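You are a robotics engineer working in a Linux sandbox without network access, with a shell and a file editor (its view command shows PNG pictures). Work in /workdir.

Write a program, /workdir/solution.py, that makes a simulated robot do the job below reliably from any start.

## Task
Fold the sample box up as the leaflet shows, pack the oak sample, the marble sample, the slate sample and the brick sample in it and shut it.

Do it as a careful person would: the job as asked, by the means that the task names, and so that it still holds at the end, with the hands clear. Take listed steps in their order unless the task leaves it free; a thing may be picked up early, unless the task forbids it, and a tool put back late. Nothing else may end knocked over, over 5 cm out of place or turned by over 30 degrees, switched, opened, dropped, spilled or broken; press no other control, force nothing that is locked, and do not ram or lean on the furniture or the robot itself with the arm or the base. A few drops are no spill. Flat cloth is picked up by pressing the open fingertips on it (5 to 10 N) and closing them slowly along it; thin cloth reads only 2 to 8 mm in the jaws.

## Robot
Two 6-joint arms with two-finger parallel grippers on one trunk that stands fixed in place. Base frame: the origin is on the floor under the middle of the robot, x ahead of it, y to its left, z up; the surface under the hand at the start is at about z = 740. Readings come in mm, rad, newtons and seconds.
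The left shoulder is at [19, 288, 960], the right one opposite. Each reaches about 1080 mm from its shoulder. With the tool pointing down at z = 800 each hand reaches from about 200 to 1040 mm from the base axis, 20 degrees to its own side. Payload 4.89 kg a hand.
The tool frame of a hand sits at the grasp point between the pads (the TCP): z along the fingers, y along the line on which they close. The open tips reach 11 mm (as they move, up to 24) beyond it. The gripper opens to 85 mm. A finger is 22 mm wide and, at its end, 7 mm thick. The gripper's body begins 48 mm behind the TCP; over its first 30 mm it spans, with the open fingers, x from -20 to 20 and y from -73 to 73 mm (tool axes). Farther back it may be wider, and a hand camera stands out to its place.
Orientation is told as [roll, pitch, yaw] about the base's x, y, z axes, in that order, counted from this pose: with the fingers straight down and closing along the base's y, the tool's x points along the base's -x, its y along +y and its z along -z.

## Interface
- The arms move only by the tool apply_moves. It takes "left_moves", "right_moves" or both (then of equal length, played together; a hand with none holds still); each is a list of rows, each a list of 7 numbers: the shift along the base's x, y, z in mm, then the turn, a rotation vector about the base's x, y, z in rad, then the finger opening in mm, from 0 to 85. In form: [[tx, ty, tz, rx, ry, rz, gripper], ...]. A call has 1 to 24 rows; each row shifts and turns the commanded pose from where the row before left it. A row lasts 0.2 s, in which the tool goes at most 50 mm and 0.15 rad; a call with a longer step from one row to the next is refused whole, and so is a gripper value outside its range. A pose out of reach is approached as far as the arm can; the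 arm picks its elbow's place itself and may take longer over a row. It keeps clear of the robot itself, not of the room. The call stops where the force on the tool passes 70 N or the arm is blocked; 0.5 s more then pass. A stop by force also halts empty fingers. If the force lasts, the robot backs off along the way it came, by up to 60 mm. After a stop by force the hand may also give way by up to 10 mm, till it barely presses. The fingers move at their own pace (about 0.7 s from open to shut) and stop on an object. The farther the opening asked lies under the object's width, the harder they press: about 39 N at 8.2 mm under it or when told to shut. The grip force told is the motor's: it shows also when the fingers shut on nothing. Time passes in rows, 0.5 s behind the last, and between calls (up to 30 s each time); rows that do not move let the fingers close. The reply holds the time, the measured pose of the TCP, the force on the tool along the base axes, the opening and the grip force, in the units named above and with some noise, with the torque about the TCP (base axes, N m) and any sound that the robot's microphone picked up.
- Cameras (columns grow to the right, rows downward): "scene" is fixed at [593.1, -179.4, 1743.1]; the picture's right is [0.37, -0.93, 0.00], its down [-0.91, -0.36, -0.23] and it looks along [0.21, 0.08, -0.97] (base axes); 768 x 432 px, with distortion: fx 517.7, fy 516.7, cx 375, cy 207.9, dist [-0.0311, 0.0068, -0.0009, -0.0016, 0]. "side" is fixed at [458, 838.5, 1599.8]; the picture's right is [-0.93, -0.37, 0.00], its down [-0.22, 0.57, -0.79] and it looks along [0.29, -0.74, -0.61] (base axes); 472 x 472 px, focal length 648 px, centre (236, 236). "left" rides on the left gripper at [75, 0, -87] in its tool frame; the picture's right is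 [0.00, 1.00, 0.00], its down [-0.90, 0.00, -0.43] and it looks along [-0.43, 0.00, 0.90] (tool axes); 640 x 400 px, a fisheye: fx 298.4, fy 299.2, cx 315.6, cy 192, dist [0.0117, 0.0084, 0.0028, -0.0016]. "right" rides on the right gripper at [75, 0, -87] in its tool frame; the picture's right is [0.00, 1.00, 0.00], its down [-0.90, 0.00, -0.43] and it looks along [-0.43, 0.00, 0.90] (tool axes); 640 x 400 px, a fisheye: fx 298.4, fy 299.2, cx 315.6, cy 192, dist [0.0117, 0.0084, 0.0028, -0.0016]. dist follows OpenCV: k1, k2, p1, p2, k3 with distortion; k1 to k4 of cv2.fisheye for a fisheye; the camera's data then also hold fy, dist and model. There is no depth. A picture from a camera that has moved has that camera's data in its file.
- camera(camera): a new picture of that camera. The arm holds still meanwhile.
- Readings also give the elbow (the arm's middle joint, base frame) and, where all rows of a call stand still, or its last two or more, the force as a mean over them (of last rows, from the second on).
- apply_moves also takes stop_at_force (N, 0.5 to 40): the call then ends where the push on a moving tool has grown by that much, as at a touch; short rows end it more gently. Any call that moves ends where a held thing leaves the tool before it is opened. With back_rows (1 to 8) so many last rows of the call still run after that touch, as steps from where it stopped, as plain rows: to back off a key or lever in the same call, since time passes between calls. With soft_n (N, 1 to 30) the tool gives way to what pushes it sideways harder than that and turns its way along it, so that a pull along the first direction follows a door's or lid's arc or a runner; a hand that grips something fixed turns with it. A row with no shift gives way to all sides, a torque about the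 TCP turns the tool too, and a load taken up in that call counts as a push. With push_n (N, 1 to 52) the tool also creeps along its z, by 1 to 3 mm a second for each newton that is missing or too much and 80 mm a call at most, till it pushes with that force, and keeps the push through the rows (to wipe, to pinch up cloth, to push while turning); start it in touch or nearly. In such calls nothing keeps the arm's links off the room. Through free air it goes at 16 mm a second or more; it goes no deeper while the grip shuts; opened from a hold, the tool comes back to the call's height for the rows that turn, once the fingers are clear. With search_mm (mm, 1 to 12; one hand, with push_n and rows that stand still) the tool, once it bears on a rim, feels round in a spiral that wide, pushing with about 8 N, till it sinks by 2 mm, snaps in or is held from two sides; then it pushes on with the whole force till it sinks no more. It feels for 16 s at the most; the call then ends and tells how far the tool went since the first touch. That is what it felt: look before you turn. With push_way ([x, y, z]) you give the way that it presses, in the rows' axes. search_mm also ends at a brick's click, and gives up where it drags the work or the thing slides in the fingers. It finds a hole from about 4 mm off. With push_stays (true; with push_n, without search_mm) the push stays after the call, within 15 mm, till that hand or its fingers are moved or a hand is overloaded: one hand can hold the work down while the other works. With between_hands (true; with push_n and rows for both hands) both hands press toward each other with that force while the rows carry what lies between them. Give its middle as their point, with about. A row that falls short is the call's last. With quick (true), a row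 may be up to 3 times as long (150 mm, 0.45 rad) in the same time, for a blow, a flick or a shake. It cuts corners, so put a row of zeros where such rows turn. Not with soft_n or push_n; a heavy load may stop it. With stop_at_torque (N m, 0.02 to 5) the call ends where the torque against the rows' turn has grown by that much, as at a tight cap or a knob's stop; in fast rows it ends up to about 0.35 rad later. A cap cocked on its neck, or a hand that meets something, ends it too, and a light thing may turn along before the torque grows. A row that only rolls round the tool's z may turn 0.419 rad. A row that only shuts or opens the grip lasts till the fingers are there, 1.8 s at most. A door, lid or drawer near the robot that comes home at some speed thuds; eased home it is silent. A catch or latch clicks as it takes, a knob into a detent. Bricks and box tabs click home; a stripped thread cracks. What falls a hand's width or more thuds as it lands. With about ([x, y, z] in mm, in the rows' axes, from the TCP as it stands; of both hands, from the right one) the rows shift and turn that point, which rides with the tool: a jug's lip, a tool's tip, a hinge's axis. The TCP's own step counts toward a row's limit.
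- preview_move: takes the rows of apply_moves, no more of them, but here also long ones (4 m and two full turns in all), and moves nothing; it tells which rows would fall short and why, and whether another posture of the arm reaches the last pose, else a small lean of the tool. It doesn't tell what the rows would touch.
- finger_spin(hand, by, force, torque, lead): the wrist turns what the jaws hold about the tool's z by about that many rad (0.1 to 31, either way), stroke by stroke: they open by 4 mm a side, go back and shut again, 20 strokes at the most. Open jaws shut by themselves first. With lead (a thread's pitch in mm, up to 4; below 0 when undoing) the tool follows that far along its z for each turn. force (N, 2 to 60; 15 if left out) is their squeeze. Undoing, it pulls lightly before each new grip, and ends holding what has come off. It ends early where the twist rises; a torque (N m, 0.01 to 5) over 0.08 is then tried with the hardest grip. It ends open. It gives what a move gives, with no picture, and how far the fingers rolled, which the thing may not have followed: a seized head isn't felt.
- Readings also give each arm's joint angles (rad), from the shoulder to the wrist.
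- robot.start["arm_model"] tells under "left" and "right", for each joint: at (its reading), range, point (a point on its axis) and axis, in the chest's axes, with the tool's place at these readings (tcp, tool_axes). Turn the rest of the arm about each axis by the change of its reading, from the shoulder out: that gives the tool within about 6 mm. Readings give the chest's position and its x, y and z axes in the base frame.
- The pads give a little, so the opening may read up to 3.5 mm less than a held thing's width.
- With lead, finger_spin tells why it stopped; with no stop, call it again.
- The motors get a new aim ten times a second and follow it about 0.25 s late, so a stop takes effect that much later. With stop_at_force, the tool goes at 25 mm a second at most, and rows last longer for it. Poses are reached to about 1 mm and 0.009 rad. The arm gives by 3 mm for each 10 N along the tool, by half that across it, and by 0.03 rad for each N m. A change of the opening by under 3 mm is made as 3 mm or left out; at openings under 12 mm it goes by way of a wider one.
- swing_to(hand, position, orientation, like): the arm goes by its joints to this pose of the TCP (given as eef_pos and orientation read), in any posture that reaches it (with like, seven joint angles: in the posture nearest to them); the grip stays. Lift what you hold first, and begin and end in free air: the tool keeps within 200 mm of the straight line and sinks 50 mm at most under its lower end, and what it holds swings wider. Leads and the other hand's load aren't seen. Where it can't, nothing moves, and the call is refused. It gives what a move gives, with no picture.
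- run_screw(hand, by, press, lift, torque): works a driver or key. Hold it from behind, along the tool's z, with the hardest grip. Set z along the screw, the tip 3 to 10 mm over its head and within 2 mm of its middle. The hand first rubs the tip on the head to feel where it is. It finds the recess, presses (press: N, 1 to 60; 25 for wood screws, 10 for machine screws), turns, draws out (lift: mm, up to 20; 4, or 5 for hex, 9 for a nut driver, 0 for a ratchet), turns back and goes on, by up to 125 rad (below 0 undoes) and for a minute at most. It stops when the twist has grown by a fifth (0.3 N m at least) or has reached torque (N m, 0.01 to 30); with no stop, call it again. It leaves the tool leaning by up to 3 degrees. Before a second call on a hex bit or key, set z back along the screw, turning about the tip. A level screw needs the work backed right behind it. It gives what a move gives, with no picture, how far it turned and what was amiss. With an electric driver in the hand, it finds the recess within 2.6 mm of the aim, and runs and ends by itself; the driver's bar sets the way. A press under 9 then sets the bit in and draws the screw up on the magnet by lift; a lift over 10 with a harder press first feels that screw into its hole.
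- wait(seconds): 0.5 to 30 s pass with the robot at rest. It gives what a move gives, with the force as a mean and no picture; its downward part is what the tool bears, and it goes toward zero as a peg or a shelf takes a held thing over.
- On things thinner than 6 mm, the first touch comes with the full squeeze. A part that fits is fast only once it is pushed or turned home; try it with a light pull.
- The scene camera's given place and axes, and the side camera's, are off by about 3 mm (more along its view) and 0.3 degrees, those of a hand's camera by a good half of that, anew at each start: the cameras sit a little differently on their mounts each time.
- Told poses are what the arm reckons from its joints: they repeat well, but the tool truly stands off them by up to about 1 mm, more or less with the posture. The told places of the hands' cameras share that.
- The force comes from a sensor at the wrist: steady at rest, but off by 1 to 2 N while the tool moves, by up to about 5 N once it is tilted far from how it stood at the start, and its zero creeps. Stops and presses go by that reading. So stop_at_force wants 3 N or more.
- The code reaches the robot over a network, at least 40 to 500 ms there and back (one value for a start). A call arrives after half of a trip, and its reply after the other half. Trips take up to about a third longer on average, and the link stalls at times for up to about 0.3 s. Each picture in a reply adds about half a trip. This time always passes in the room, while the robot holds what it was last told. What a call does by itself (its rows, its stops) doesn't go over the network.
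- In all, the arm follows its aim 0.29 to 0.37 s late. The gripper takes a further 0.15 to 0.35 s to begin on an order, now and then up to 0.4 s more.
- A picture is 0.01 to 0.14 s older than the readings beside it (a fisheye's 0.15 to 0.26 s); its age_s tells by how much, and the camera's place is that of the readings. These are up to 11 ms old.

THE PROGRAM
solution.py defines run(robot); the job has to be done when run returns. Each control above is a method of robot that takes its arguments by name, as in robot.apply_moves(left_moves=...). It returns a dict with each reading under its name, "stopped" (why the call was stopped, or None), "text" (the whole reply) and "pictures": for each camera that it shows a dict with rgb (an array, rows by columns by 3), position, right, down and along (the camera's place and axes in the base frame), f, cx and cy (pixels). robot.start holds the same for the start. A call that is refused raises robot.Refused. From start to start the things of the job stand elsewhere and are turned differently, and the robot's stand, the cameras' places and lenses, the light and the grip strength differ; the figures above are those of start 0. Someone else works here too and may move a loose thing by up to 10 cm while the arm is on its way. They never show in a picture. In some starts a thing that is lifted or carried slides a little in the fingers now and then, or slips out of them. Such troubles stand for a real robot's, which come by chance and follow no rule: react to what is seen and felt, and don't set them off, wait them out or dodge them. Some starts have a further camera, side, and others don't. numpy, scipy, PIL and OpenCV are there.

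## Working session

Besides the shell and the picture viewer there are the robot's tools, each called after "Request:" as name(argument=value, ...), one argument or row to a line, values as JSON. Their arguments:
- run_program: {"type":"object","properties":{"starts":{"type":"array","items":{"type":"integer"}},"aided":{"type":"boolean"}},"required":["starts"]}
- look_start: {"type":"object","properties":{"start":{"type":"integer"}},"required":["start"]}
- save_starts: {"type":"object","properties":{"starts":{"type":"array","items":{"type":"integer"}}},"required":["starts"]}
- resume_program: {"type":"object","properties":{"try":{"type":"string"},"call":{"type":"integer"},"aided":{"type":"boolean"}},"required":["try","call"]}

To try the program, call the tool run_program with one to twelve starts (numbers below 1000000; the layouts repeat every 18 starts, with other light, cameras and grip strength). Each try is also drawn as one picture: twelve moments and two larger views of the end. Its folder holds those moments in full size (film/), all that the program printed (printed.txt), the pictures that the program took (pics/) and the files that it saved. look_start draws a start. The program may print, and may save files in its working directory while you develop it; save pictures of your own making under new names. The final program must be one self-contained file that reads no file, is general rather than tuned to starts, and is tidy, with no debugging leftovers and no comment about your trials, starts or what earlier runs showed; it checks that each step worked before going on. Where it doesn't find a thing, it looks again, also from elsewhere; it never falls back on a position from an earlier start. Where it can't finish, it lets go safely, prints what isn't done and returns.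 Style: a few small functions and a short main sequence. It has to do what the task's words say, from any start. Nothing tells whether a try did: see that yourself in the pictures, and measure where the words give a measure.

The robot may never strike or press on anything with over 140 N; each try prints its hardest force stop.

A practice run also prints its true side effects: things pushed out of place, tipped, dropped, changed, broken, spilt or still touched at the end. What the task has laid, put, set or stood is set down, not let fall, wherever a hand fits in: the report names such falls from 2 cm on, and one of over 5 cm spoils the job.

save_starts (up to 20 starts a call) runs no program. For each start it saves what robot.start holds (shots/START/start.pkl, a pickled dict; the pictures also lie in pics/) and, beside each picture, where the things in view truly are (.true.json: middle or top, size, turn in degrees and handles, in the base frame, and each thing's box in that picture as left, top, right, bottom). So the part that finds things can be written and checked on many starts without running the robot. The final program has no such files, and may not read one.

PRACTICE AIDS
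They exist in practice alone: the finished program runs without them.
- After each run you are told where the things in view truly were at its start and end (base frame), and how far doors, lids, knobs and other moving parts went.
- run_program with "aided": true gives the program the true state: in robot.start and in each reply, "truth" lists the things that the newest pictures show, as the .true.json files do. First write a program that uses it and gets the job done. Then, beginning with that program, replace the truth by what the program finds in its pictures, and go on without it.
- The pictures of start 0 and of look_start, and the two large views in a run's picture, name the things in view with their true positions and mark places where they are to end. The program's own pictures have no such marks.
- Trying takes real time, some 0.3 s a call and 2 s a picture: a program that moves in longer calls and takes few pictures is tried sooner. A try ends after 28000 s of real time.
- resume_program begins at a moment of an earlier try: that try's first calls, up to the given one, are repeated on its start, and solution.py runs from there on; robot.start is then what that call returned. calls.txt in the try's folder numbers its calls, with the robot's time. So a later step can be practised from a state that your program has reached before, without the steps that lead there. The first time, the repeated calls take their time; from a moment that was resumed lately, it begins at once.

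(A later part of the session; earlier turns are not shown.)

```bash
cd /workdir; cat src/f_pack.py; cat dev/dbg.py; cat dev/mk.py
```

```text
# ---------------------------------------------------------------- packing

def open_lid_wide(arms, box):
    """Press the lid back, out of the way of the wrists."""
    def pose(a):
        return holder(box, 'K', 0, FLOOR_Y + 80 * cos(a), 2 * HALF + 80 * sin(a), 0)

    hold_down(arms, box, 'F')
    arms.travel(K=[pose(70), pose(box.folds['back wall'] + 8)])
    bend(arms, 'K', pose, box.folds['back wall'] + 8, 6, 45, 4)
    arms.lift('K', 120)
    box.folds['back wall'] = 12
    locate(arms, box, ['back wall'], 'K', 385)
    require(box.folds['back wall'] < 28, 'the lid sprang up again')


def find_sample(arms, box, name):
    """The place and yaw of a sample's top, wherever it is in reach."""
    for cam in arms.overviews():
        score, place, yaw = match_sample(cam, box.table, name, box.table.point(195, 0, SAMPLE_TOP), (200, 420), 3)
        if score > GOOD_MATCH[name]:
            return place, yaw
    raise Failed(f'the {name} sample is not to be seen')


def lean_to_reach(place):
    """How far the nearer hand's fingers have to point outward to reach a place on the table."""
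    ahead = np.sqrt(880 ** 2 - (420 - abs(place[1])) ** 2)
    return np.clip(np.degrees(np.arcsin(np.clip((place[0] - 60 - ahead) / 260, 0, 1))), 10, 38)


def pick(arms, box, hand, name, place, yaw, lean):
    """Look at a sample again from close by, feel for what it lies on, and grip it just above that."""
    def fingers(point):
        return tool_pose(point, turn(Z, yaw) @ turn(Y, -lean), 62)

    for height in (110, 70):
        cam = arms.look_from(hand, fingers(place + [-25, 0, height]))
        score, place, yaw = match_sample(cam, box.table, name, place, (30, 30), 1)
        require(score > GOOD_MATCH[name], f'the {name} sample is not where it was')
    corner = 11 * sin(lean) * Z
    arms.travel(**{hand: [fingers(place + corner + 6 * Z)]})
    arms.move(**{hand: [fingers(place + corner - 26 * Z)]}, step=3, stop_at_force=3)
    ground = arms.fingertips(hand)[2] - corner[2]
    require(ground < 12, f'a finger landed on the {name} sample')
    arms.move(**{hand: [shifted(arms.aim(hand), 4.5 * Z)]})
    require(abs(arms.grip(hand, 40) - SAMPLE) < 4, f'the fingers missed the {name} sample')
    return ground


def put(arms, box, hand, spot, ground, lean):
    """Carry the gripped sample low past the lid and over the wall, and set it down on a spot of the box's floor."""
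    start, picked = arms.fingertips(hand), arms.aim(hand)

    def fingers(x, y, height):
        return shifted(box.tip([x, y, start[2] - ground + height], turn(Y, -lean), SAMPLE), opening=40)

    way = [shifted(picked, (50 - ground) * Z), fingers(min(start[0], 230), min(start[1], 100), 50), fingers(*spot, 50)]
    arms.move(**{hand: way}, step=25)
    arms.move(**{hand: [fingers(*spot, -3)]}, step=3, stop_at_force=4)
    landed = arms.fingertips(hand)[2] - start[2] + ground < 10
    if not landed:
        arms.move(**{hand: way[::-1]}, step=25)
        arms.move(**{hand: [shifted(picked, -4 * Z)]}, step=3, stop_at_force=4)
    arms.grip(hand, 54)
    arms.lift(hand, 100)
    require(landed, 'something is in the way')


def pack(arms, box, name):
    """Put a sample on its own spot in the box, and see that it lies there."""
    for _ in range(5):
        find_box(arms, box, ['back wall'])
        place, yaw = find_sample(arms, box, name)
        free = [spot for spot in SPOTS if spot not in box.taken]
        nearest = min(free, key=lambda spot: np.hypot(*(box.local(place)[:2] - spot)))
        if np.abs(box.local(place)[:2] - nearest).max() < 14:
            return box.taken.append(nearest)
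        hand, lean = 'K' if place[1] * box.mirror > 0 else 'F', lean_to_reach(place)
        try:
            ground = pick(arms, box, hand, name, place, yaw, lean)
            put(arms, box, hand, free[-1 if lean > 28 else 0], ground, lean)
        except Failed as trouble:
            print(f'Packing the {name} sample: {trouble}')
            withdraw(arms, hand)
    raise Failed(f'the {name} sample is not in its place')


# ---------------------------------------------------------------- shutting

def tuck_wings(arms, box):
    """Squeeze both wings inward and swing the lid by them till they sit inside the sides.

    As the lid comes upright, F turns its second finger in behind it: friction alone would not carry it on."""
    def finger(hand, wall, lid, x, inside, up):
        point, swing = on_lid(wall, lid, END[hand] * x, 125, inside) + up * Z, wall + lid
        if hand == 'K':
            tilt = np.interp(swing, [97, 161], [-25, -50])
            return box.tip(point, turn(X, tilt) @ turn(Y, 15) @ turn(Z, 10), 0, (11, 7, 0))
        tilt, spin = np.interp(swing, [40, 85, 161], [20, 0, 10]), np.interp(swing, [55, 85], [12, -35])
        return box.tip(point, turn(X, tilt) @ turn(Y, -25) @ turn(Z, spin), 26, (-11, -13, 0))

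    def fingers(stations, x, inside, up=0):
        return {hand: [finger(hand, *station, x, inside, up) for station in stations] for hand in END}

    arms.park()
    start, upright, low = (box.folds['back wall'], box.folds['lid']), (89, max(8, box.folds['lid'])), (89, 71)
    arms.travel(**fingers([start], 115, 13, 90))
    arms.travel(**fingers([start], 115, 13))
    arms.move(**fingers([start], 81.5, 13), step=6)
    arms.move(**fingers(np.linspace(start, upright, 13)[1:], 81.5, 13))
    arms.move(**fingers(np.linspace(upright, low, 13)[1:], 78.5, 19))
    arms.move(**fingers([low], 115, 19), step=10)
    arms.park()
    box.folds.update({'back wall': 90, 'lid': 64, 'far wing': 87, 'near wing': 87})
    seen, quality = fit_box(arms.look_down('F', [30, -40, 330]), box, ['lid'])
    if quality > GOOD_FIT and seen.folds['lid'] > 50:
        return box.take(seen)
    box.folds.update({'back wall': 42, 'lid': 15, 'far wing': 66, 'near wing': 66})
    arms.park()
    locate(arms, box, ['back wall', 'lid'], 'K', 385)
    raise Failed('the lid sprang open again')


def tuck_flap(arms, box):
    """With K behind the box, F lowers the lid with one finger and steers the flap in with the other."""
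    def backing(y, z):
        return box.tip([0, y, z], turn(X, 3) @ turn(Z, -90), 0, (-11, 0, 0))

    def inner_finger(lid, along, lean=26):
        return box.tip(on_lid(90, lid, 0, along, -HALF), turn(X, lean), 36, (0, 18, 0))

    arms.travel(K=[backing(125, 150), backing(125, 24), backing(93.5, 24)],
                F=[inner_finger(45, 160), inner_finger(52, 164), inner_finger(56, 165)])
    arms.move(F=[inner_finger(lid, 166) for lid in (64, 70, 76)], step=8)
    arms.move(F=[inner_finger(76, 141)], step=4)
    arms.move(F=[inner_finger(80.5, 139), inner_finger(84, 136.5, 15)], step=2)
    arms.move(F=[inner_finger(84, 164, 15)], step=6)
    jammed = arms.move(F=[inner_finger(90.3, 164, 15)], step=4, stop_at_force=10)
    arms.travel(F=[shifted(arms.aim('F'), box.axes @ [0, -10, 80])], K=[backing(125, 60)])
    arms.park()
    box.folds.update({'lid': 90, 'flap': 90})
    locate(arms, box)
    from_the_side, _ = fit_box(arms.look_down('F', [-100, -20, 230], lean=-20), box, ['lid'], ways=())
    require(not jammed and from_the_side.folds['lid'] > 86, 'the flap did not go in')


def push_onto_table(arms, box):
    """Push the shut box clear of the table's edge."""
    def fingers(x, z):
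        return box.tip([x, 0, z], np.eye(3), 85, (-11, 0, 0))

    way = 125 - box.table.depth(box.origin)
    if way > 20:
        arms.travel(F=[fingers(-110, 100), fingers(-110, 18)])
        arms.move(F=[fingers(way - FLOOR_X, 18)], step=8)
        arms.travel(F=[fingers(way - 110, 18), fingers(way - 110, 100)])
    find_box(arms, box)


# ---------------------------------------------------------------- the job

STEPS = [
    ('find the table and the blank', survey),
    ('calibrate the cameras', calibrate),
    ('raise the far side', raise_far_side),
    *[(f'fold the {where} side', fold_side, where) for where in SIDE],
    *[(f'fold the {where} front ear', fold_ear, 'F', where) for where in ('near', 'far')],
    ('raise the front wall', raise_front_wall),
    ('crease the inner wall', hook_front_wall),
    ('roll the inner wall in', roll_front_wall),
    ('lock the front wall', lock_front_wall),
    *[(f'fold the {where} back ear', fold_ear, 'K', where) for where in SIDE],
    ('raise the back wall', raise_back_wall),
    *[(f'fold the {where} wing', fold_wing, where) for where in ('near', 'far')],
    ('fold the flap', fold_flap),
    ('open the lid wide', open_lid_wide),
    *[(f'pack the {name} sample', pack, name) for name in SAMPLE_COLOURS],
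    ('raise the lid', raise_back_wall),
    ('tuck the wings in', tuck_wings),
    ('tuck the flap in', tuck_flap),
    ('push the box onto the table', push_onto_table)]


def withdraw(arms, hand):
    """Set down a sample if the hand holds one, let go, and back the hand off along its fingers and upward."""
    width = arms.read(hand, 'opening')
    with suppress(Failed):
        if width > arms.aim(hand)[2] + 1.5:
            if width > 40:
                arms.move(**{hand: [shifted(arms.aim(hand), -arms.fingertips(hand)[2] * Z)]}, step=4, stop_at_force=4)
            arms.grip(hand, min(85, width + 10))
    if arms.fingertips(hand)[2] < 180:
        with suppress(Failed):
            back = shifted(arms.aim(hand), -50 * arms.aim(hand)[1][:, 2])
            arms.travel(**{hand: [back, arms.raised(back, 150)]})


def attempt(arms, box, title, step, *details):
    """Do a step, up to three times. Tells whether it worked."""
    for _ in range(3):
        try:
            step(arms, box, *details)
            return True
        except (Failed, arms.robot.Refused) as trouble:
            print(f'Trying to {title}: {trouble}')
            for hand in END:
                if not arms.holds_down(hand):
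                    withdraw(arms, hand)
    return False


def run(robot):
    box = Box(Table())
    arms = Arms(robot, box)
    for index, step in enumerate(STEPS):
        if not attempt(arms, box, *step):
            for hand in END:
                withdraw(arms, hand)
            print('Not done:', '; '.join(title for title, *_ in STEPS[index:]))
            return
    print('The box is folded, packed and shut.')


# ======== development logging ========
import json as _json, time as _time
np.set_printoptions(precision=1, suppress=True, linewidth=200)
_S = dict(calls=0, truth=[], arms=None, states={})
_txt = open('log.txt', 'w'); _print = print
def print(*a, **k):
    _print(*a, **k, file=_txt, flush=True)
    if str(a[0]).startswith(('Trying', 'Not done', 'The box', 'Packing')): _print(f"#{_S['calls']}", *a, **k)
def _short(n):
    for a, b in (('sample box ', ''), ('left ', 'L'), ('right ', 'R'), ('front ', 'f'), ('back ', 'b'), ('lid wing', 'wg'), ('lid flap', 'flap'), ('ear', 'e'), ('side', 's'), ('inner wall', 'in'), ('wall top', 'top'), ('wall', 'w')): n = n.replace(a, b)
    return n
def _true_pose():
    T = {t['name'].replace('sample box ', ''): t for t in _S['truth']}
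    if 'sample box' not in T: return None
    A, B = [0j], [complex(*T['sample box']['centre'][:2])]
    flat = all(abs(t.get('now', 0)) < 0.5 for t in T.values())
    piv = {'back wall': 91.5j, 'front wall': -91.5j, 'left side': -86.5, 'right side': 86.5}
    if flat: piv.update({'lid': 130.6j, 'lid flap': 303.4j, 'wall top': -130.6j, 'inner wall': -137.3j})
    for n, p in piv.items():
        if n in T: A.append(p); B.append(complex(*T[n]['pivot'][:2]))
    A, B = np.array(A), np.array(B)
    r = np.sum((B - B.mean()) * np.conj(A - A.mean())) + 1e-3 * np.exp(1j * np.radians(T['sample box']['yaw'])); r /= abs(r); o = B.mean() - r * A.mean()
    return np.array([o.real, o.imag, (np.degrees(np.angle(r)) + 90) % 180 - 90])
class _Robot:
    def __init__(s, r): s.r = r; s.start = r.start; s.Refused = r.Refused; s.aided = 'truth' in r.start
    def __getattr__(s, name):
        def call(**kw):
            rep = getattr(s.r, name)(**kw); _S['calls'] += 1
            if name == 'camera': _S['truth'] = rep.get('truth') or []
            extra = [l[:110] for l in rep['text'].split('\n') if name != 'camera' and not l.startswith(('clock', 'left_', 'right_', 'chest', 'left joints', 'right joints', 'truth')) and 'as much as was asked' not in l]
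            if extra: print('   !!', _S['calls'], extra)
            if 'left_ft_force' in rep:
                _log.write(f"{_S['calls']} {rep['clock']} {name} " + ' '.join(f"|{h} {_S['arms'].box.local(np.array(rep[d+'_eef_pos']) + (Rotation.from_euler('xyz', rep[d+'_orientation']).as_matrix() @ DOWN)[:, 2] * finger_reach(rep[d+'_opening']))} F{np.array(rep[d+'_ft_force']) @ _S['arms'].box.axes} g{rep[d+'_opening']}" for h, d in ((h, _S['arms'].side(h)) for h in 'FK')) + f' {extra or ""}\n'); _log.flush()
                if name == 'apply_moves' and _S.get('index') in _EVERY and s.aided:
                    hand = 'K' if _S['arms'].side('K') + '_moves' in kw and _S['arms'].side('F') + '_moves' not in kw else 'F'
                    T = {}
                    for c in ([_S['arms'].side(hand)] + (['scene'] if _S['index'] > 10 else [])):
                        T.update({t['name']: t for t in s.r.camera(camera=c).get('truth') or []}); _S['calls'] += 1
                    _log.write('        ' + ' '.join(f"{_short(n)}{t['now']:.0f}" for n, t in sorted(T.items()) if abs(t.get('now', 0)) > 0.5 and not ('ear' in n and 'back' in n or 'side' in n and 'inside' not in n and 85 < t['now'] < 92)) + '\n')
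            return rep
        return call
_log = open('moves.txt', 'w')
def _angles(arms, *cams):
    if not arms.robot.aided: return
    T = {}
    for c in cams:
        arms.robot.camera(camera=arms.side(c) if c in END else c); T.update({t['name']: t for t in _S['truth']})
    print('     true', _true_pose(), ' '.join(f"{_short(n)}{t['now']:.0f}" for n, t in sorted(T.items()) if abs(t.get('now', 0)) > 0.5))
_fit_box, _match_sample, _bend, _attempt = fit_box, match_sample, bend, attempt
def fit_box(cam, box, hinges=(), ways=(X, Y)):
    seen, q = _fit_box(cam, box, hinges, ways); t = _true_pose(); p = np.array([*seen.origin[:2], seen.yaw])
    if q > 0.55 or 'model' in cam and cam['model'] == 'fisheye':
        print(f"   fit#{_S['calls']} q{q:.2f}", p, f'z{seen.origin[2]:.1f}' if len(ways) > 2 else '', *([] if t is None else ['err', p - t]), *[f'{_short(h)}{seen.folds[h]:.0f}' for h in hinges])
    else: print(f'   fit q{q:.2f}', end='')
    return seen, q
def match_sample(cam, table, name, middle, half, step):
    sc, p, yaw = _match_sample(cam, table, name, middle, half, step)
    t = [t for t in _S['truth'] if t['name'] == name + ' sample']
    print(f"   {name}#{_S['calls']} {sc:.2f}", p[:2], yaw, *(['err', p[:2] - t[0]['centre'][:2], (yaw - t[0]['yaw'] + 45) % 90 - 45] if t else []))
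    return sc, p, yaw
def bend(*a):
    push = _bend(*a); print(f'   push {push:.1f}'); return push
def attempt(arms, box, title, step, *details):
    if _ONCE and _S.get('failed'): return False
    index = [s[0] for s in STEPS].index(title) - 2; _S['arms'] = arms; _S['index'] = index
    if _RESUME and index < _RESUME['index']: return True
    if _RESUME and index == _RESUME['index']:
        r = _RESUME; box.table.z, box.table.edge, box.table.yaw = r['table']; box.origin, box.yaw, box.mirror, box.folds = np.array(r['origin']), r['yaw'], r['mirror'], r['folds']
        box.folds = {**dict.fromkeys(PANELS, 0.0), **box.folds}; arms.clicks = r.get('clicks', 0); box.taken = [tuple(t) for t in r['taken']]; arms.camera_shifts = {k: np.array(v) for k, v in r['shifts'].items()}; _S['calls'] = r['calls']
        arms.aims = {k: (np.array(v[0]), np.array(v[1]), v[2]) for k, v in r['aims'].items()}
    if index > _STOP: return True
    _S['states'][index] = dict(index=index, calls=_S['calls'], table=[box.table.z, box.table.edge, box.table.yaw], origin=box.origin, yaw=box.yaw, mirror=box.mirror, folds=dict(box.folds), taken=list(box.taken), shifts=dict(arms.camera_shifts), aims=dict(arms.aims), clicks=arms.clicks)
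    _json.dump(_S['states'], open('states.json', 'w'), default=lambda a: np.asarray(a).tolist())
    if index == _STOP: return True
    print(f"[{index}] {title} #{_S['calls']} t{arms.reading['clock']:.0f}"); _log.write(f'[{index}] {title}\n')
    if _ONCE:
        try: step(arms, box, *details); ok = True
        except (Failed, arms.robot.Refused) as e: print('Trying', title, e); ok = False
    else: ok = _attempt(arms, box, title, step, *details)
    if index < 0: print('   cal', f'edge {box.table.edge:.1f} {box.table.yaw} z {box.table.z:.1f}', *arms.camera_shifts.values())
    if index in _TRUE: _angles(arms, *(['F'] if index < 9 else ['K'] if index < 16 else ['scene']))
    return ok
_run = run
def run(robot):
    robot = _Robot(robot)
    if 'left_eef_pos' not in robot.start: robot.start = {**robot.start, **robot.r.wait(seconds=0.5)}
    _run(robot)
"""mk.py final | mk.py dev [stop] [try index]"""
import sys, glob, json, os
src=''.join(open(f).read() for f in sorted(glob.glob('/workdir/src/*.py')))
if sys.argv[1]!='final':
    stop=int(sys.argv[2]) if len(sys.argv)>2 else 99; resume=None
    if len(sys.argv)>4:
        d=glob.glob(f'/workdir/runs/{sys.argv[3]}*')[0]
        resume=json.load(open(glob.glob(d+'/**/states.json',recursive=True)[0]))[sys.argv[4]]; print('resume',d.split('/')[-1],'call',resume['calls'])
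    src+=f'\n_STOP, _RESUME, _TRUE = {stop}, {resume!r}, range(99)\n_ONCE = {bool(os.environ.get("ONCE"))}\n_EVERY = [{os.environ.get("EVERY","")}]\n'+open('/workdir/dev/dbg.py').read()
open('/workdir/solution.py','w').write(src); compile(src,'s','exec')
```

```bash
cd /workdir; cat src/b_see.py src/d_find.py
```

```text
# ---------------------------------------------------------------- pictures

def project(cam, points):
    """The pixels at which a camera shows points of the base frame."""
    x, y, z = ((points - cam['position']) @ cam[axis] for axis in ('right', 'down', 'along'))
    if cam.get('model') == 'fisheye':
        radius = np.hypot(x, y) + 1e-9
        angle = np.arctan2(radius, z)
        scale = angle * np.polyval([*cam['dist'][::-1], 1], angle ** 2) / radius
        u, v = x * scale, y * scale
    else:
        k1, k2, p1, p2, k3 = cam.get('dist', np.zeros(5))
        x, y = x / z, y / z
        r2 = x * x + y * y
        scale = np.polyval([k3, k2, k1, 1], r2)
        u = x * scale + 2 * p1 * x * y + p2 * (r2 + 2 * x * x)
        v = y * scale + 2 * p2 * x * y + p1 * (r2 + 2 * y * y)
    return np.dstack([cam['cx'] + cam['f'] * u, cam['cy'] + cam.get('fy', cam['f']) * v]).astype(np.float32)


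def grid(middle, yaw, half, step):
    """Points of a level plane; the first index runs along its x, the second along its y."""
    x, y = (np.arange(-h, h + step / 2, step) for h in half)
    along_x, along_y, _ = turn(Z, yaw).T
    return middle + x[:, None, None] * along_x + y[None, :, None] * along_y


def colours_at(cam, points):
    """Log red/green, log blue/green and log green at a grid's points. What is out of view is black."""
    rgb = cv2.remap(cam['rgb'], project(cam, points), None, cv2.INTER_LINEAR)
    red, green, blue = cv2.split(np.log(rgb.astype(np.float32) + 4))
    return np.dstack([red - green, blue - green, green])


def table_colour(cam, table):
    """The colour of the bare table: the bright part of it that is least warm."""
    colours = colours_at(cam, grid(table.point(170, 0), table.yaw, (160, 500), 5)).reshape(-1, 3)
    colours = colours[colours[:, 2] > np.percentile(colours[:, 2], 97) - 0.7]
    warmth = colours[:, 0] - colours[:, 1]
    return np.median(colours[warmth < np.percentile(warmth, 15) + 0.1], axis=0)


def find_edge(cam, table):
    """Set the table's near edge to the line behind which its colour begins. Tells whether there is one."""
    bare, lines = table_colour(cam, table), []
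    for yaw in np.arange(-15, 15.1, 0.5):
        points = grid(np.array([table.edge, 0, table.z]), yaw, (180, 450), 2)
        colours = colours_at(cam, points) - bare
        share = ((np.abs(colours[..., 0] - colours[..., 1]) < 0.14) & (colours[..., 2] > -0.6)).mean(axis=1)
        rise = np.convolve(share, [1, 1, 1, 0, -1, -1, -1], 'valid') / 3
        lines.append((rise.max(), table.edge + (2 * (rise.argmax() + 3) - 180) / cos(yaw), yaw))
    rise, edge, yaw = max(lines)
    if rise > 0.25:
        table.edge, table.yaw = edge, yaw
    return rise > 0.25


def card_map(cam, table, points):
    """+1 where a grid shows card, -1 where it shows table, 0 in the dark and off the table."""
    colours = colours_at(cam, points) - table_colour(cam, table)
    card = np.clip((colours[..., 0] - colours[..., 1] - 0.17) / 0.1, -1, 1)
    return (card * (colours[..., 2] > -0.9) * (table.depth(points) > 8)).astype(np.float32)


def silhouette(cam, box, points):
    """The part of a grid that the box hides from the camera."""
    mask = np.zeros(points.shape[:2], np.uint8)
    steps = np.array([points[0, 1], points[1, 0]]) - points[0, 0]
    to_cells = np.linalg.pinv(steps)
    for corners in box.solids():
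        rays = corners - cam['position']
        on_plane = cam['position'] + rays * (points[0, 0, 2] - cam['position'][2]) / np.minimum(rays[:, 2:], -20)
        cv2.fillConvexPoly(mask, cv2.convexHull(np.int32((on_plane - points[0, 0]) @ to_cells * 16)), 1, shift=4)
    return mask


def fit_box(cam, box, hinges=(), ways=(X, Y)):
    """Fit the box's silhouette to a picture: fold the named hinges, and turn it and shift it along the ways, if any.

    Returns the fitted box and how well its outline parts card from table, 1 at best."""
    points = grid(box.world([0, 80, 0]), box.yaw + 1.5, (230, 400), 0.7)
    card = card_map(cam, box.table, points)

    def changed(by):
        other = box.moved(by[len(hinges):-1] @ ways, 0.3 * by[-1]) if ways else box.moved()
        other.folds.update({name: box.folds[name] + change for name, change in zip(hinges, by)})
        return other

    def cost(by):
        mask = silhouette(cam, changed(by), points)
        return -cv2.mean(card, mask)[0] * cv2.countNonZero(mask)

    by = np.zeros(len(hinges) + len(ways) + bool(ways))
    for size in (8, -2):
        simplex = np.vstack([by, by + size * np.eye(len(by))])
        by = minimize(cost, by, method='Nelder-Mead', options=dict(initial_simplex=simplex, xatol=0.1, fatol=50)).x
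    mask = silhouette(cam, changed(by), points)
    rim = cv2.morphologyEx(mask, cv2.MORPH_GRADIENT, np.ones((25, 25))) > 0
    agreement = (card * (2.0 * mask - 1))[rim]
    return changed(by), agreement.sum() / max(np.abs(agreement).sum(), 3000)


def search_box(cam, box, mirror, hinges=()):
    """Search the table for the box, turned any way. Returns as fit_box does."""
    step, half = 4, 360
    points = grid(box.table.point(200, 0), 0, (200 + half, 400 + half), step)
    card = card_map(cam, box.table, points) * (np.abs(points[..., 1]) < 560)
    matches = []
    for yaw in range(-90, 90, 3):
        trial = box.moved(box.table.point(80, 0) - box.origin, yaw - box.yaw)
        trial.mirror = mirror
        shape = silhouette(cam, trial, grid(trial.origin, 0, (half, half), step))
        _, score, _, (j, i) = cv2.minMaxLoc(cv2.matchTemplate(card, np.float32(shape), cv2.TM_CCORR))
        matches.append((score, trial.moved(points[i + half // step, j + half // step] - trial.origin)))
    return fit_box(cam, max(matches, key=lambda match: match[0])[1], hinges)


def match_sample(cam, table, name, middle, half, step):
    """Find a sample's top, level with middle, by its colour, its label and its four edges: score, place, yaw."""
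    bare, scale = table_colour(cam, table), np.float32([2.5, 2.5, 1])
    side, across = round(SAMPLE / 2 / step), max(1, round(2 / step))
    x, y = np.mgrid[1 - side:side, 1 - side:side] * step
    label = np.float32(np.clip(6.5 - np.abs(x + 11.5) + step / 2, 0, step) / step
                       * np.clip(16.5 - np.abs(y) + step / 2, 0, step) / step)
    label = cv2.GaussianBlur(label, (0, 0), 2 / step)[..., None]
    top = np.float32(label * LABEL_COLOUR + (1 - label) * SAMPLE_COLOURS[name]) * scale
    weight = (1 + 1.5 * label) / np.linalg.norm(1 + 1.5 * label)
    matches = []
    for yaw in range(-45, 45, 2 * step):
        points = grid(middle, yaw, (np.hypot(*half) + SAMPLE / 2,) * 2, step)
        colours = np.float32(colours_at(cam, points) - bare) * scale
        blurred = cv2.GaussianBlur(colours, (0, 0), 2 / step)
        misfit = np.min([cv2.matchTemplate(blurred, np.rot90(top, k).copy(), cv2.TM_SQDIFF,
                                           mask=np.rot90(weight, k).copy()) for k in range(4)], axis=0)
        score = np.pad(np.exp(-misfit / 0.08), side - 1) * (np.abs(points - middle)[..., :2] <= half).all(axis=2)
        for axis, window in ((0, (2 * side - 5, 1)), (1, (1, 2 * side - 5))):
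            smooth = cv2.blur(colours, window)
            edge = np.linalg.norm(np.roll(smooth, across, axis) - np.roll(smooth, -across, axis), axis=2)
            edge = 0.1 + np.tanh(edge / 0.6)
            score *= (np.roll(edge, side, axis) * np.roll(edge, -side, axis)) ** 0.25
        best = np.unravel_index(score.argmax(), score.shape)
        matches.append((score[best], points[best], yaw))
    return max(matches, key=lambda match: match[0])


# ---------------------------------------------------------------- finding and placing the blank

def find_blank(arms, box):
    """Find the flat blank. Returns the picture that shows it."""
    for cam in arms.overviews():
        seen, quality = max((search_box(cam, box, mirror) for mirror in (1, -1)), key=lambda fit: fit[1])
        if quality > GOOD_FIT:
            box.take(seen)
            return cam
    raise Failed('the blank is not to be seen')


def find_box(arms, box, hinges=()):
    """Find the box again, wherever it has been moved to."""
    for cam in arms.overviews():
        seen, quality = search_box(cam, box, box.mirror, hinges)
        if quality > GOOD_FIT:
            return box.take(seen)
    raise Failed('the box is not to be seen')


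def locate(arms, box, hinges=(), hand='F', height=260):
    """Measure the box's place and the named folds closely, with a hand's camera."""
    y, ways = (-40, (X, Y)) if hand == 'F' else (230, (X,))    # F hides the front wall from K
    for point in ([30, y, height], [40, y - 40 * END[hand], height + 15]):
        seen, quality = fit_box(arms.look_down(hand, point), box, hinges, ways)
        if quality > GOOD_FIT:
            return box.take(seen)
        if not any(map(arms.holds_down, END)):
            find_box(arms, box, hinges)
    raise Failed('the box does not look as it should')


def feel_table(arms, box):
    """The table's height, from a light press on the blank."""
    arms.travel(F=[box.tip([10, -110, 150], np.eye(3)), box.tip([10, -110, 15], np.eye(3))])
    arms.press('F', 6, rows=12)
    height = box.world(arms.fingertips('F'))[2] - 2 * HALF
    arms.lift('F', 100)
    return height


def drag(arms, box, cam, shift, spin):
    """Slide the blank with a fingertip in a notch at each end, or on the card where the notch is not free."""
    def fingertip(hand, at, gap, z):
        x, y = NOTCH[hand]
        s = 1 if goal.local(box.world([0, y, 0]))[0] > 0 else -1
        notch = grid(box.world([x + 24, y + 12 * END[hand], 0]), box.yaw, (18, 14), 2)
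        if s > 0 and card_map(cam, box.table, notch).mean() > -0.8:
            gap = -35
        return at.tip([s * (x + gap), y + END[hand] * gap, z], turn(Y, -8 * s), 0, (11 * s, 0, 0))

    def fingers(*stations):
        return {hand: [fingertip(hand, *station) for station in stations] for hand in END}

    goal = box.moved(shift, spin)
    way = [(box.moved(t * shift, t * spin), 0, -0.5) for t in np.linspace(0, 1, 7)]
    arms.travel(**fingers((box, 12, 80), (box, 12, 8)))
    arms.move(**fingers((box, 12, -0.5)), step=3)
    arms.move(**fingers(*way), step=12)
    arms.travel(**fingers((goal, 6, 5), (goal, 6, 80)))


def place_blank(arms, box, depth, slack):
    """Bring the blank square to the table's edge, with its near side and part of its floor hanging over."""
    for _ in range(6):
        cam = find_blank(arms, box)
        shift, spin = box.table.point(depth, WORK_Y * box.mirror) - box.origin, box.table.yaw - box.yaw
        if max(abs(box.table.depth(box.origin) - depth) / 3, abs(shift[1]) / 7, abs(spin) / 1.5) < slack:
            return
        share = min(1, 35 / max(abs(spin), 1))
        drag(arms, box, cam, share * shift, share * spin)
    raise Failed('the blank does not stay at the edge')


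def survey(arms, box):
    """Find the table's edge and feel its height."""
    box.table.picture = next((cam for cam in arms.overviews() if find_edge(cam, box.table)), None)
    require(box.table.picture, "the table's edge is not to be seen")
    find_blank(arms, box)
    box.table.z = feel_table(arms, box)


def calibrate(arms, box):
    """Bring the blank within close sight, and learn from it how far each camera is off its told place."""
    def sight(hand, y, yaw):
        cam = arms.look_down(hand, [35, y, 280], yaw)
        seen, quality = fit_box(cam, box, ways=(X, Y, Z))
        require(quality > GOOD_FIT, 'the blank is not where it was')
        return cam['axes'], seen

    arms.camera_shifts = {}
    place_blank(arms, box, WORK_DEPTH + 15, 5)
    scene = arms.picture('scene')
    scene_seen, scene_quality = fit_box(scene, box)
    lid_axes, lid_seen = sight('K', 190, 0)
    arms.park()
    turned_axes, turned_seen = sight('F', 30, 150)
    table_z = feel_table(arms, box)
    axes, seen = sight('F', 30, 0)

    # A camera's error turns with the hand, so two sights from opposite sides tell it from the blank's place.
    level = (turned_axes.T @ axes)[:2, :2]
    error = np.linalg.solve(level - np.eye(2), (seen.origin - turned_seen.origin)[:2])
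    origin = np.array([*(seen.origin[:2] + error), table_z])
    shifts = {arms.side('F'): axes @ (origin - seen.origin), arms.side('K'): lid_axes @ (origin - lid_seen.origin)}
    require(max(map(np.linalg.norm, shifts.values())) < 12, 'the blank has been moved')
    if scene_quality > GOOD_FIT:
        shifts['scene'] = scene['axes'] @ ((origin - scene_seen.origin) * [1, 1, 0])
    box.table.z, arms.camera_shifts = table_z, shifts
    find_edge(arms.corrected(box.table.picture), box.table)
```

```bash
cd /workdir; grep -n "\[7\]" runs/049_start22/moves.txt | head -80 | cut -c1-260
```

```text
96:[7] roll the inner wall in
```

```bash
cd /workdir; sed -n 96,150p runs/049_start22/moves.txt | sed 's/|K.*g[0-9.]*//' | cut -c1-200; echo; cat runs/049_start22/log.txt | tail -30 | cut -c1-220
```

```text
[7] roll the inner wall in
108 243.0 apply_moves |F [  -0.1 -136.5   43.8] F[ 0.3 -1.6 -0.2] g59.7  
109 245.0 apply_moves |F [  0.4 -81.   33.4] F[-0.3 -1.   2.2] g45.2  
110 247.1 apply_moves |F [  0.3 -80.5  29.2] F[1.7 0.4 3.4] g42.9  
111 248.5 apply_moves |F [  0.5 -82.1  24.9] F[1.2 1.6 3.8] g38.0  
112 249.7 apply_moves |F [  0.2 -82.7  22.5] F[0.8 5.4 3.8] g34.5  
113 250.9 apply_moves |F [  0.3 -83.2  20.1] F[0.3 2.7 5.9] g29.3  
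114 252.1 apply_moves |F [  0.4 -81.   18.3] F[0.2 1.9 4.7] g24.4  
115 253.7 apply_moves |F [  0.1 -83.1  17.2] F[-1.5 -4.1  8.6] g19.1  
116 256.6 apply_moves |F [  0.3 -83.9  19. ] F[-0.9  2.5  5.3] g17.1  
117 258.2 apply_moves |F [  0.4 -84.6  20.5] F[-1.9  4.8 13.1] g16.8  
118 261.3 apply_moves |F [  0.1 -82.8  21.8] F[-0.3  4.3  2. ] g20.9  
119 262.9 apply_moves |F [  0.2 -83.5  17.4] F[-0.4 -2.6  8.8] g18.3  
120 265.9 apply_moves |F [  0.3 -85.7  18.5] F[0.8 0.1 2.7] g13.6  
121 267.5 apply_moves |F [  0.6 -86.1  18.5] F[-0.4  4.2  8.1] g13.3  
122 269.9 apply_moves |F [ -0.3 -84.8  18.8] F[0.3 4.3 1.3] g16.5  
123 271.5 apply_moves |F [ -0.4 -85.1  18.2] F[-1.8 -5.5  8.9] g14.5  
124 274.5 apply_moves |F [ -0.3 -85.6  18.1] F[1.  4.8 3.3] g13.6  
125 276.1 apply_moves |F [ -0.3 -86.7  18.4] F[0.8 6.1 6. ] g12.5  
126 278.5 apply_moves |F [ -0.4 -85.5  17.7] F[ 0.5  3.6 -0.4] g16.5  
127 280.1 apply_moves |F [ -0.1 -85.3  17.2] F[-2.4 -2.9  5.7] g13.9  
128 283.1 apply_moves |F [ -0.2 -85.5  17.3] F[1.5 4.5 1.1] g13.9  
129 284.7 apply_moves |F [ -0.  -86.6  18.1] F[-0.8  6.4  6.8] g12.5  
130 287.6 apply_moves |F [ -0.6 -85.7  18.6] F[-1.   2.7  1.9] g15.9  
131 289.1 apply_moves |F [ -0.1 -86.1  17.1] F[-2.8 -2.5  5.3] g13.3  
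132 293.1 apply_moves |F [ -0.3 -85.5  17.6] F[ 4.4  6.1 -0.3] g13.9  
133 295.5 apply_moves |F [ -0.3 -86.8  17.9] F[1.1 7.9 4.6] g11.9  
134 297.9 apply_moves |F [ -1.  -85.8  18. ] F[-1.8  2.9  1.3] g15.9  
135 299.5 apply_moves |F [ -0.7 -86.4  17. ] F[-1.  -3.   3.2] g12.8  
136 302.5 apply_moves |F [ -0.6 -85.9  17.7] F[ 1.8  8.3 -0.7] g13.9  
137 304.8 apply_moves |F [ -0.7 -87.2  18. ] F[-1.8  6.7  6. ] g11.9  
138 306.8 apply_moves |F [ -0.7 -87.   17.8] F[-0.5  2.6  1.9] g15.9  
139 308.8 apply_moves |F [ -0.4 -87.4  19.3] F[-0.7  0.9  1.9] g27.3  
140 310.0 apply_moves |F [ -1.1 -90.6  86.4] F[0.1 0.3 0.3] g26.7  
141 311.8 apply_moves |F [ 89.8 -60.2 139.3] F[-0.4  0.7  0.4] g0.0  
143 313.5 apply_moves |F [ 96.  -60.2 188.6] F[ 0.   0.2 -0.2] g0.0  
144 315.9 apply_moves |F [   0.4 -136.1   42.6] F[ 0.2 -1.  -0.5] g60.0  
145 318.6 apply_moves |F [  1.  -82.7  31.4] F[ 0.3 -2.2 -0.9] g45.5  
146 320.0 apply_moves |F [  1.  -81.9  26.4] F[-0.  -0.7  0. ] g42.0  
147 321.4 apply_moves |F [  0.8 -82.9  23.5] F[-0.9  2.4  2. ] g40.0  
148 323.2 apply_moves |F [  1.  -83.2  22.1] F[-0.7  5.4  4.1] g38.3  
149 325.1 apply_moves |F [  0.9 -83.6  21.3] F[-0.2  5.9  8.6] g36.5  
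150 327.0 apply_moves |F [  0.9 -83.3  20.4] F[-2.4 -0.8  9. ] g36.0  
151 328.6 apply_moves |F [  1.  -83.3  20.2] F[-3.7 -1.  13.7] g35.7  
152 332.3 apply_moves |F [  0.9 -81.1  18.1] F[ 0.3 15.2  2.7] g33.9  
153 333.9 apply_moves |F [  0.8 -83.6  18.9] F[-1.2 11.1  7.8] g34.5  
154 337.1 apply_moves |F [  0.4 -83.7  20.3] F[-0.6 -1.9  2. ] g39.7  
155 338.7 apply_moves |F [  0.7 -85.   19. ] F[-3.8 -5.1  8.5] g38.0  
156 341.7 apply_moves |F [  0.6 -88.4  20.2] F[-3.5 -4.2  6. ] g38.0  
157 343.3 apply_moves |F [  0.7 -89.6  17.3] F[-1.3 -3.   4. ] g37.7  
158 345.7 apply_moves |F [  1.1 -89.5  17.6] F[-0.6 -0.5  0.1] g41.2  
159 347.3 apply_moves |F [  1.1 -85.9  17.4] F[ 0.4 -3.5  4.7] g39.7  
160 350.3 apply_moves |F [  1.4 -88.3  19.3] F[ 0.5 -4.4  2.8] g31.9  
161 351.9 apply_moves |F [  1.2 -90.   17.1] F[ 0.5 -2.9  3.8] g31.9  
162 354.3 apply_moves |F [  0.7 -90.3  17.8] F[-0.  -0.3  0.1] g35.1  

[1] fold the far side #58 t118
   fit#60 q0.90 [642.1 -76.7  -0.3]  err [-0.1 -0.1  0.2] far s53
   push 13.3
     true [642.2 -76.8  -0.6] Rbe-12 Rfe-12 Rs86
[2] fold the near side #67 t142
   fit#69 q0.87 [641.5 -77.2  -0.5]  err [-0.7 -0.4  0.1] far s86
   push 12.6
   fit#77 q0.86 [645.2 -77.    0.7]  err [-0.4 -0.8 -0.1]
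     true [645.6 -76.2   0.8] Lbe-25 Ls89 Rbe-12 Rfe-12 Rs86
[3] fold the near front ear #78 t170
   push 1.3
     true [645.4 -76.4   1. ] Lbe-25 Lfe87 Ls86 Rbe-12 Rs86
[4] fold the far front ear #85 t188
   push 0.5
     true [645.4 -76.6   1. ] Lbe-25 Lfe87 Ls86 Rbe-12 Rfe85 Rs83
[5] raise the front wall #92 t205
   push 3.8
     true [645.4 -76.4   1. ] fw49 Lbe-25 Lfe87 Ls86 Rbe-12 Rfe85 Rs83 top1
[6] crease the inner wall #99 t222
   push 10.5
     true [645.4 -76.4   1. ] fw52 in13 Lbe-25 Lfe87 Ls86 Rbe-12 Rfe85 Rs86 top38
[7] roll the inner wall in #107 t241
   fit#142 q0.83 [645.2 -77.    0.7]  err [ 0.6 -0.  -0.1] fw53
Trying to roll the inner wall in: the inner wall did not roll in
   !! 176 ['stopped in row 2 (right hand): the held thing left the tool; the commanded pose is now the measured one']
Trying to roll the inner wall in: stopped in row 2 (right hand): the held thing left the tool; the commanded pose is now the measured one
   !! 210 ['stopped in row 2 (right hand): the held thing left the tool; the commanded pose is now the measured one']
Trying to roll the inner wall in: stopped in row 2 (right hand): the held thing left the tool; the commanded pose is now the measured one
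     true [644.6 -76.4   1. ] fw52 in54 Lbe-25 Lfe87 Ls88 Rbe-12 Rfe85 Rs83 top20
Not done: roll the inner wall in; lock the front wall; fold the far back ear; fold the near back ear; raise the back wall; fold the near wing; fold the far wing; fold the flap; open the lid wide; pack the oak sample; pac
```

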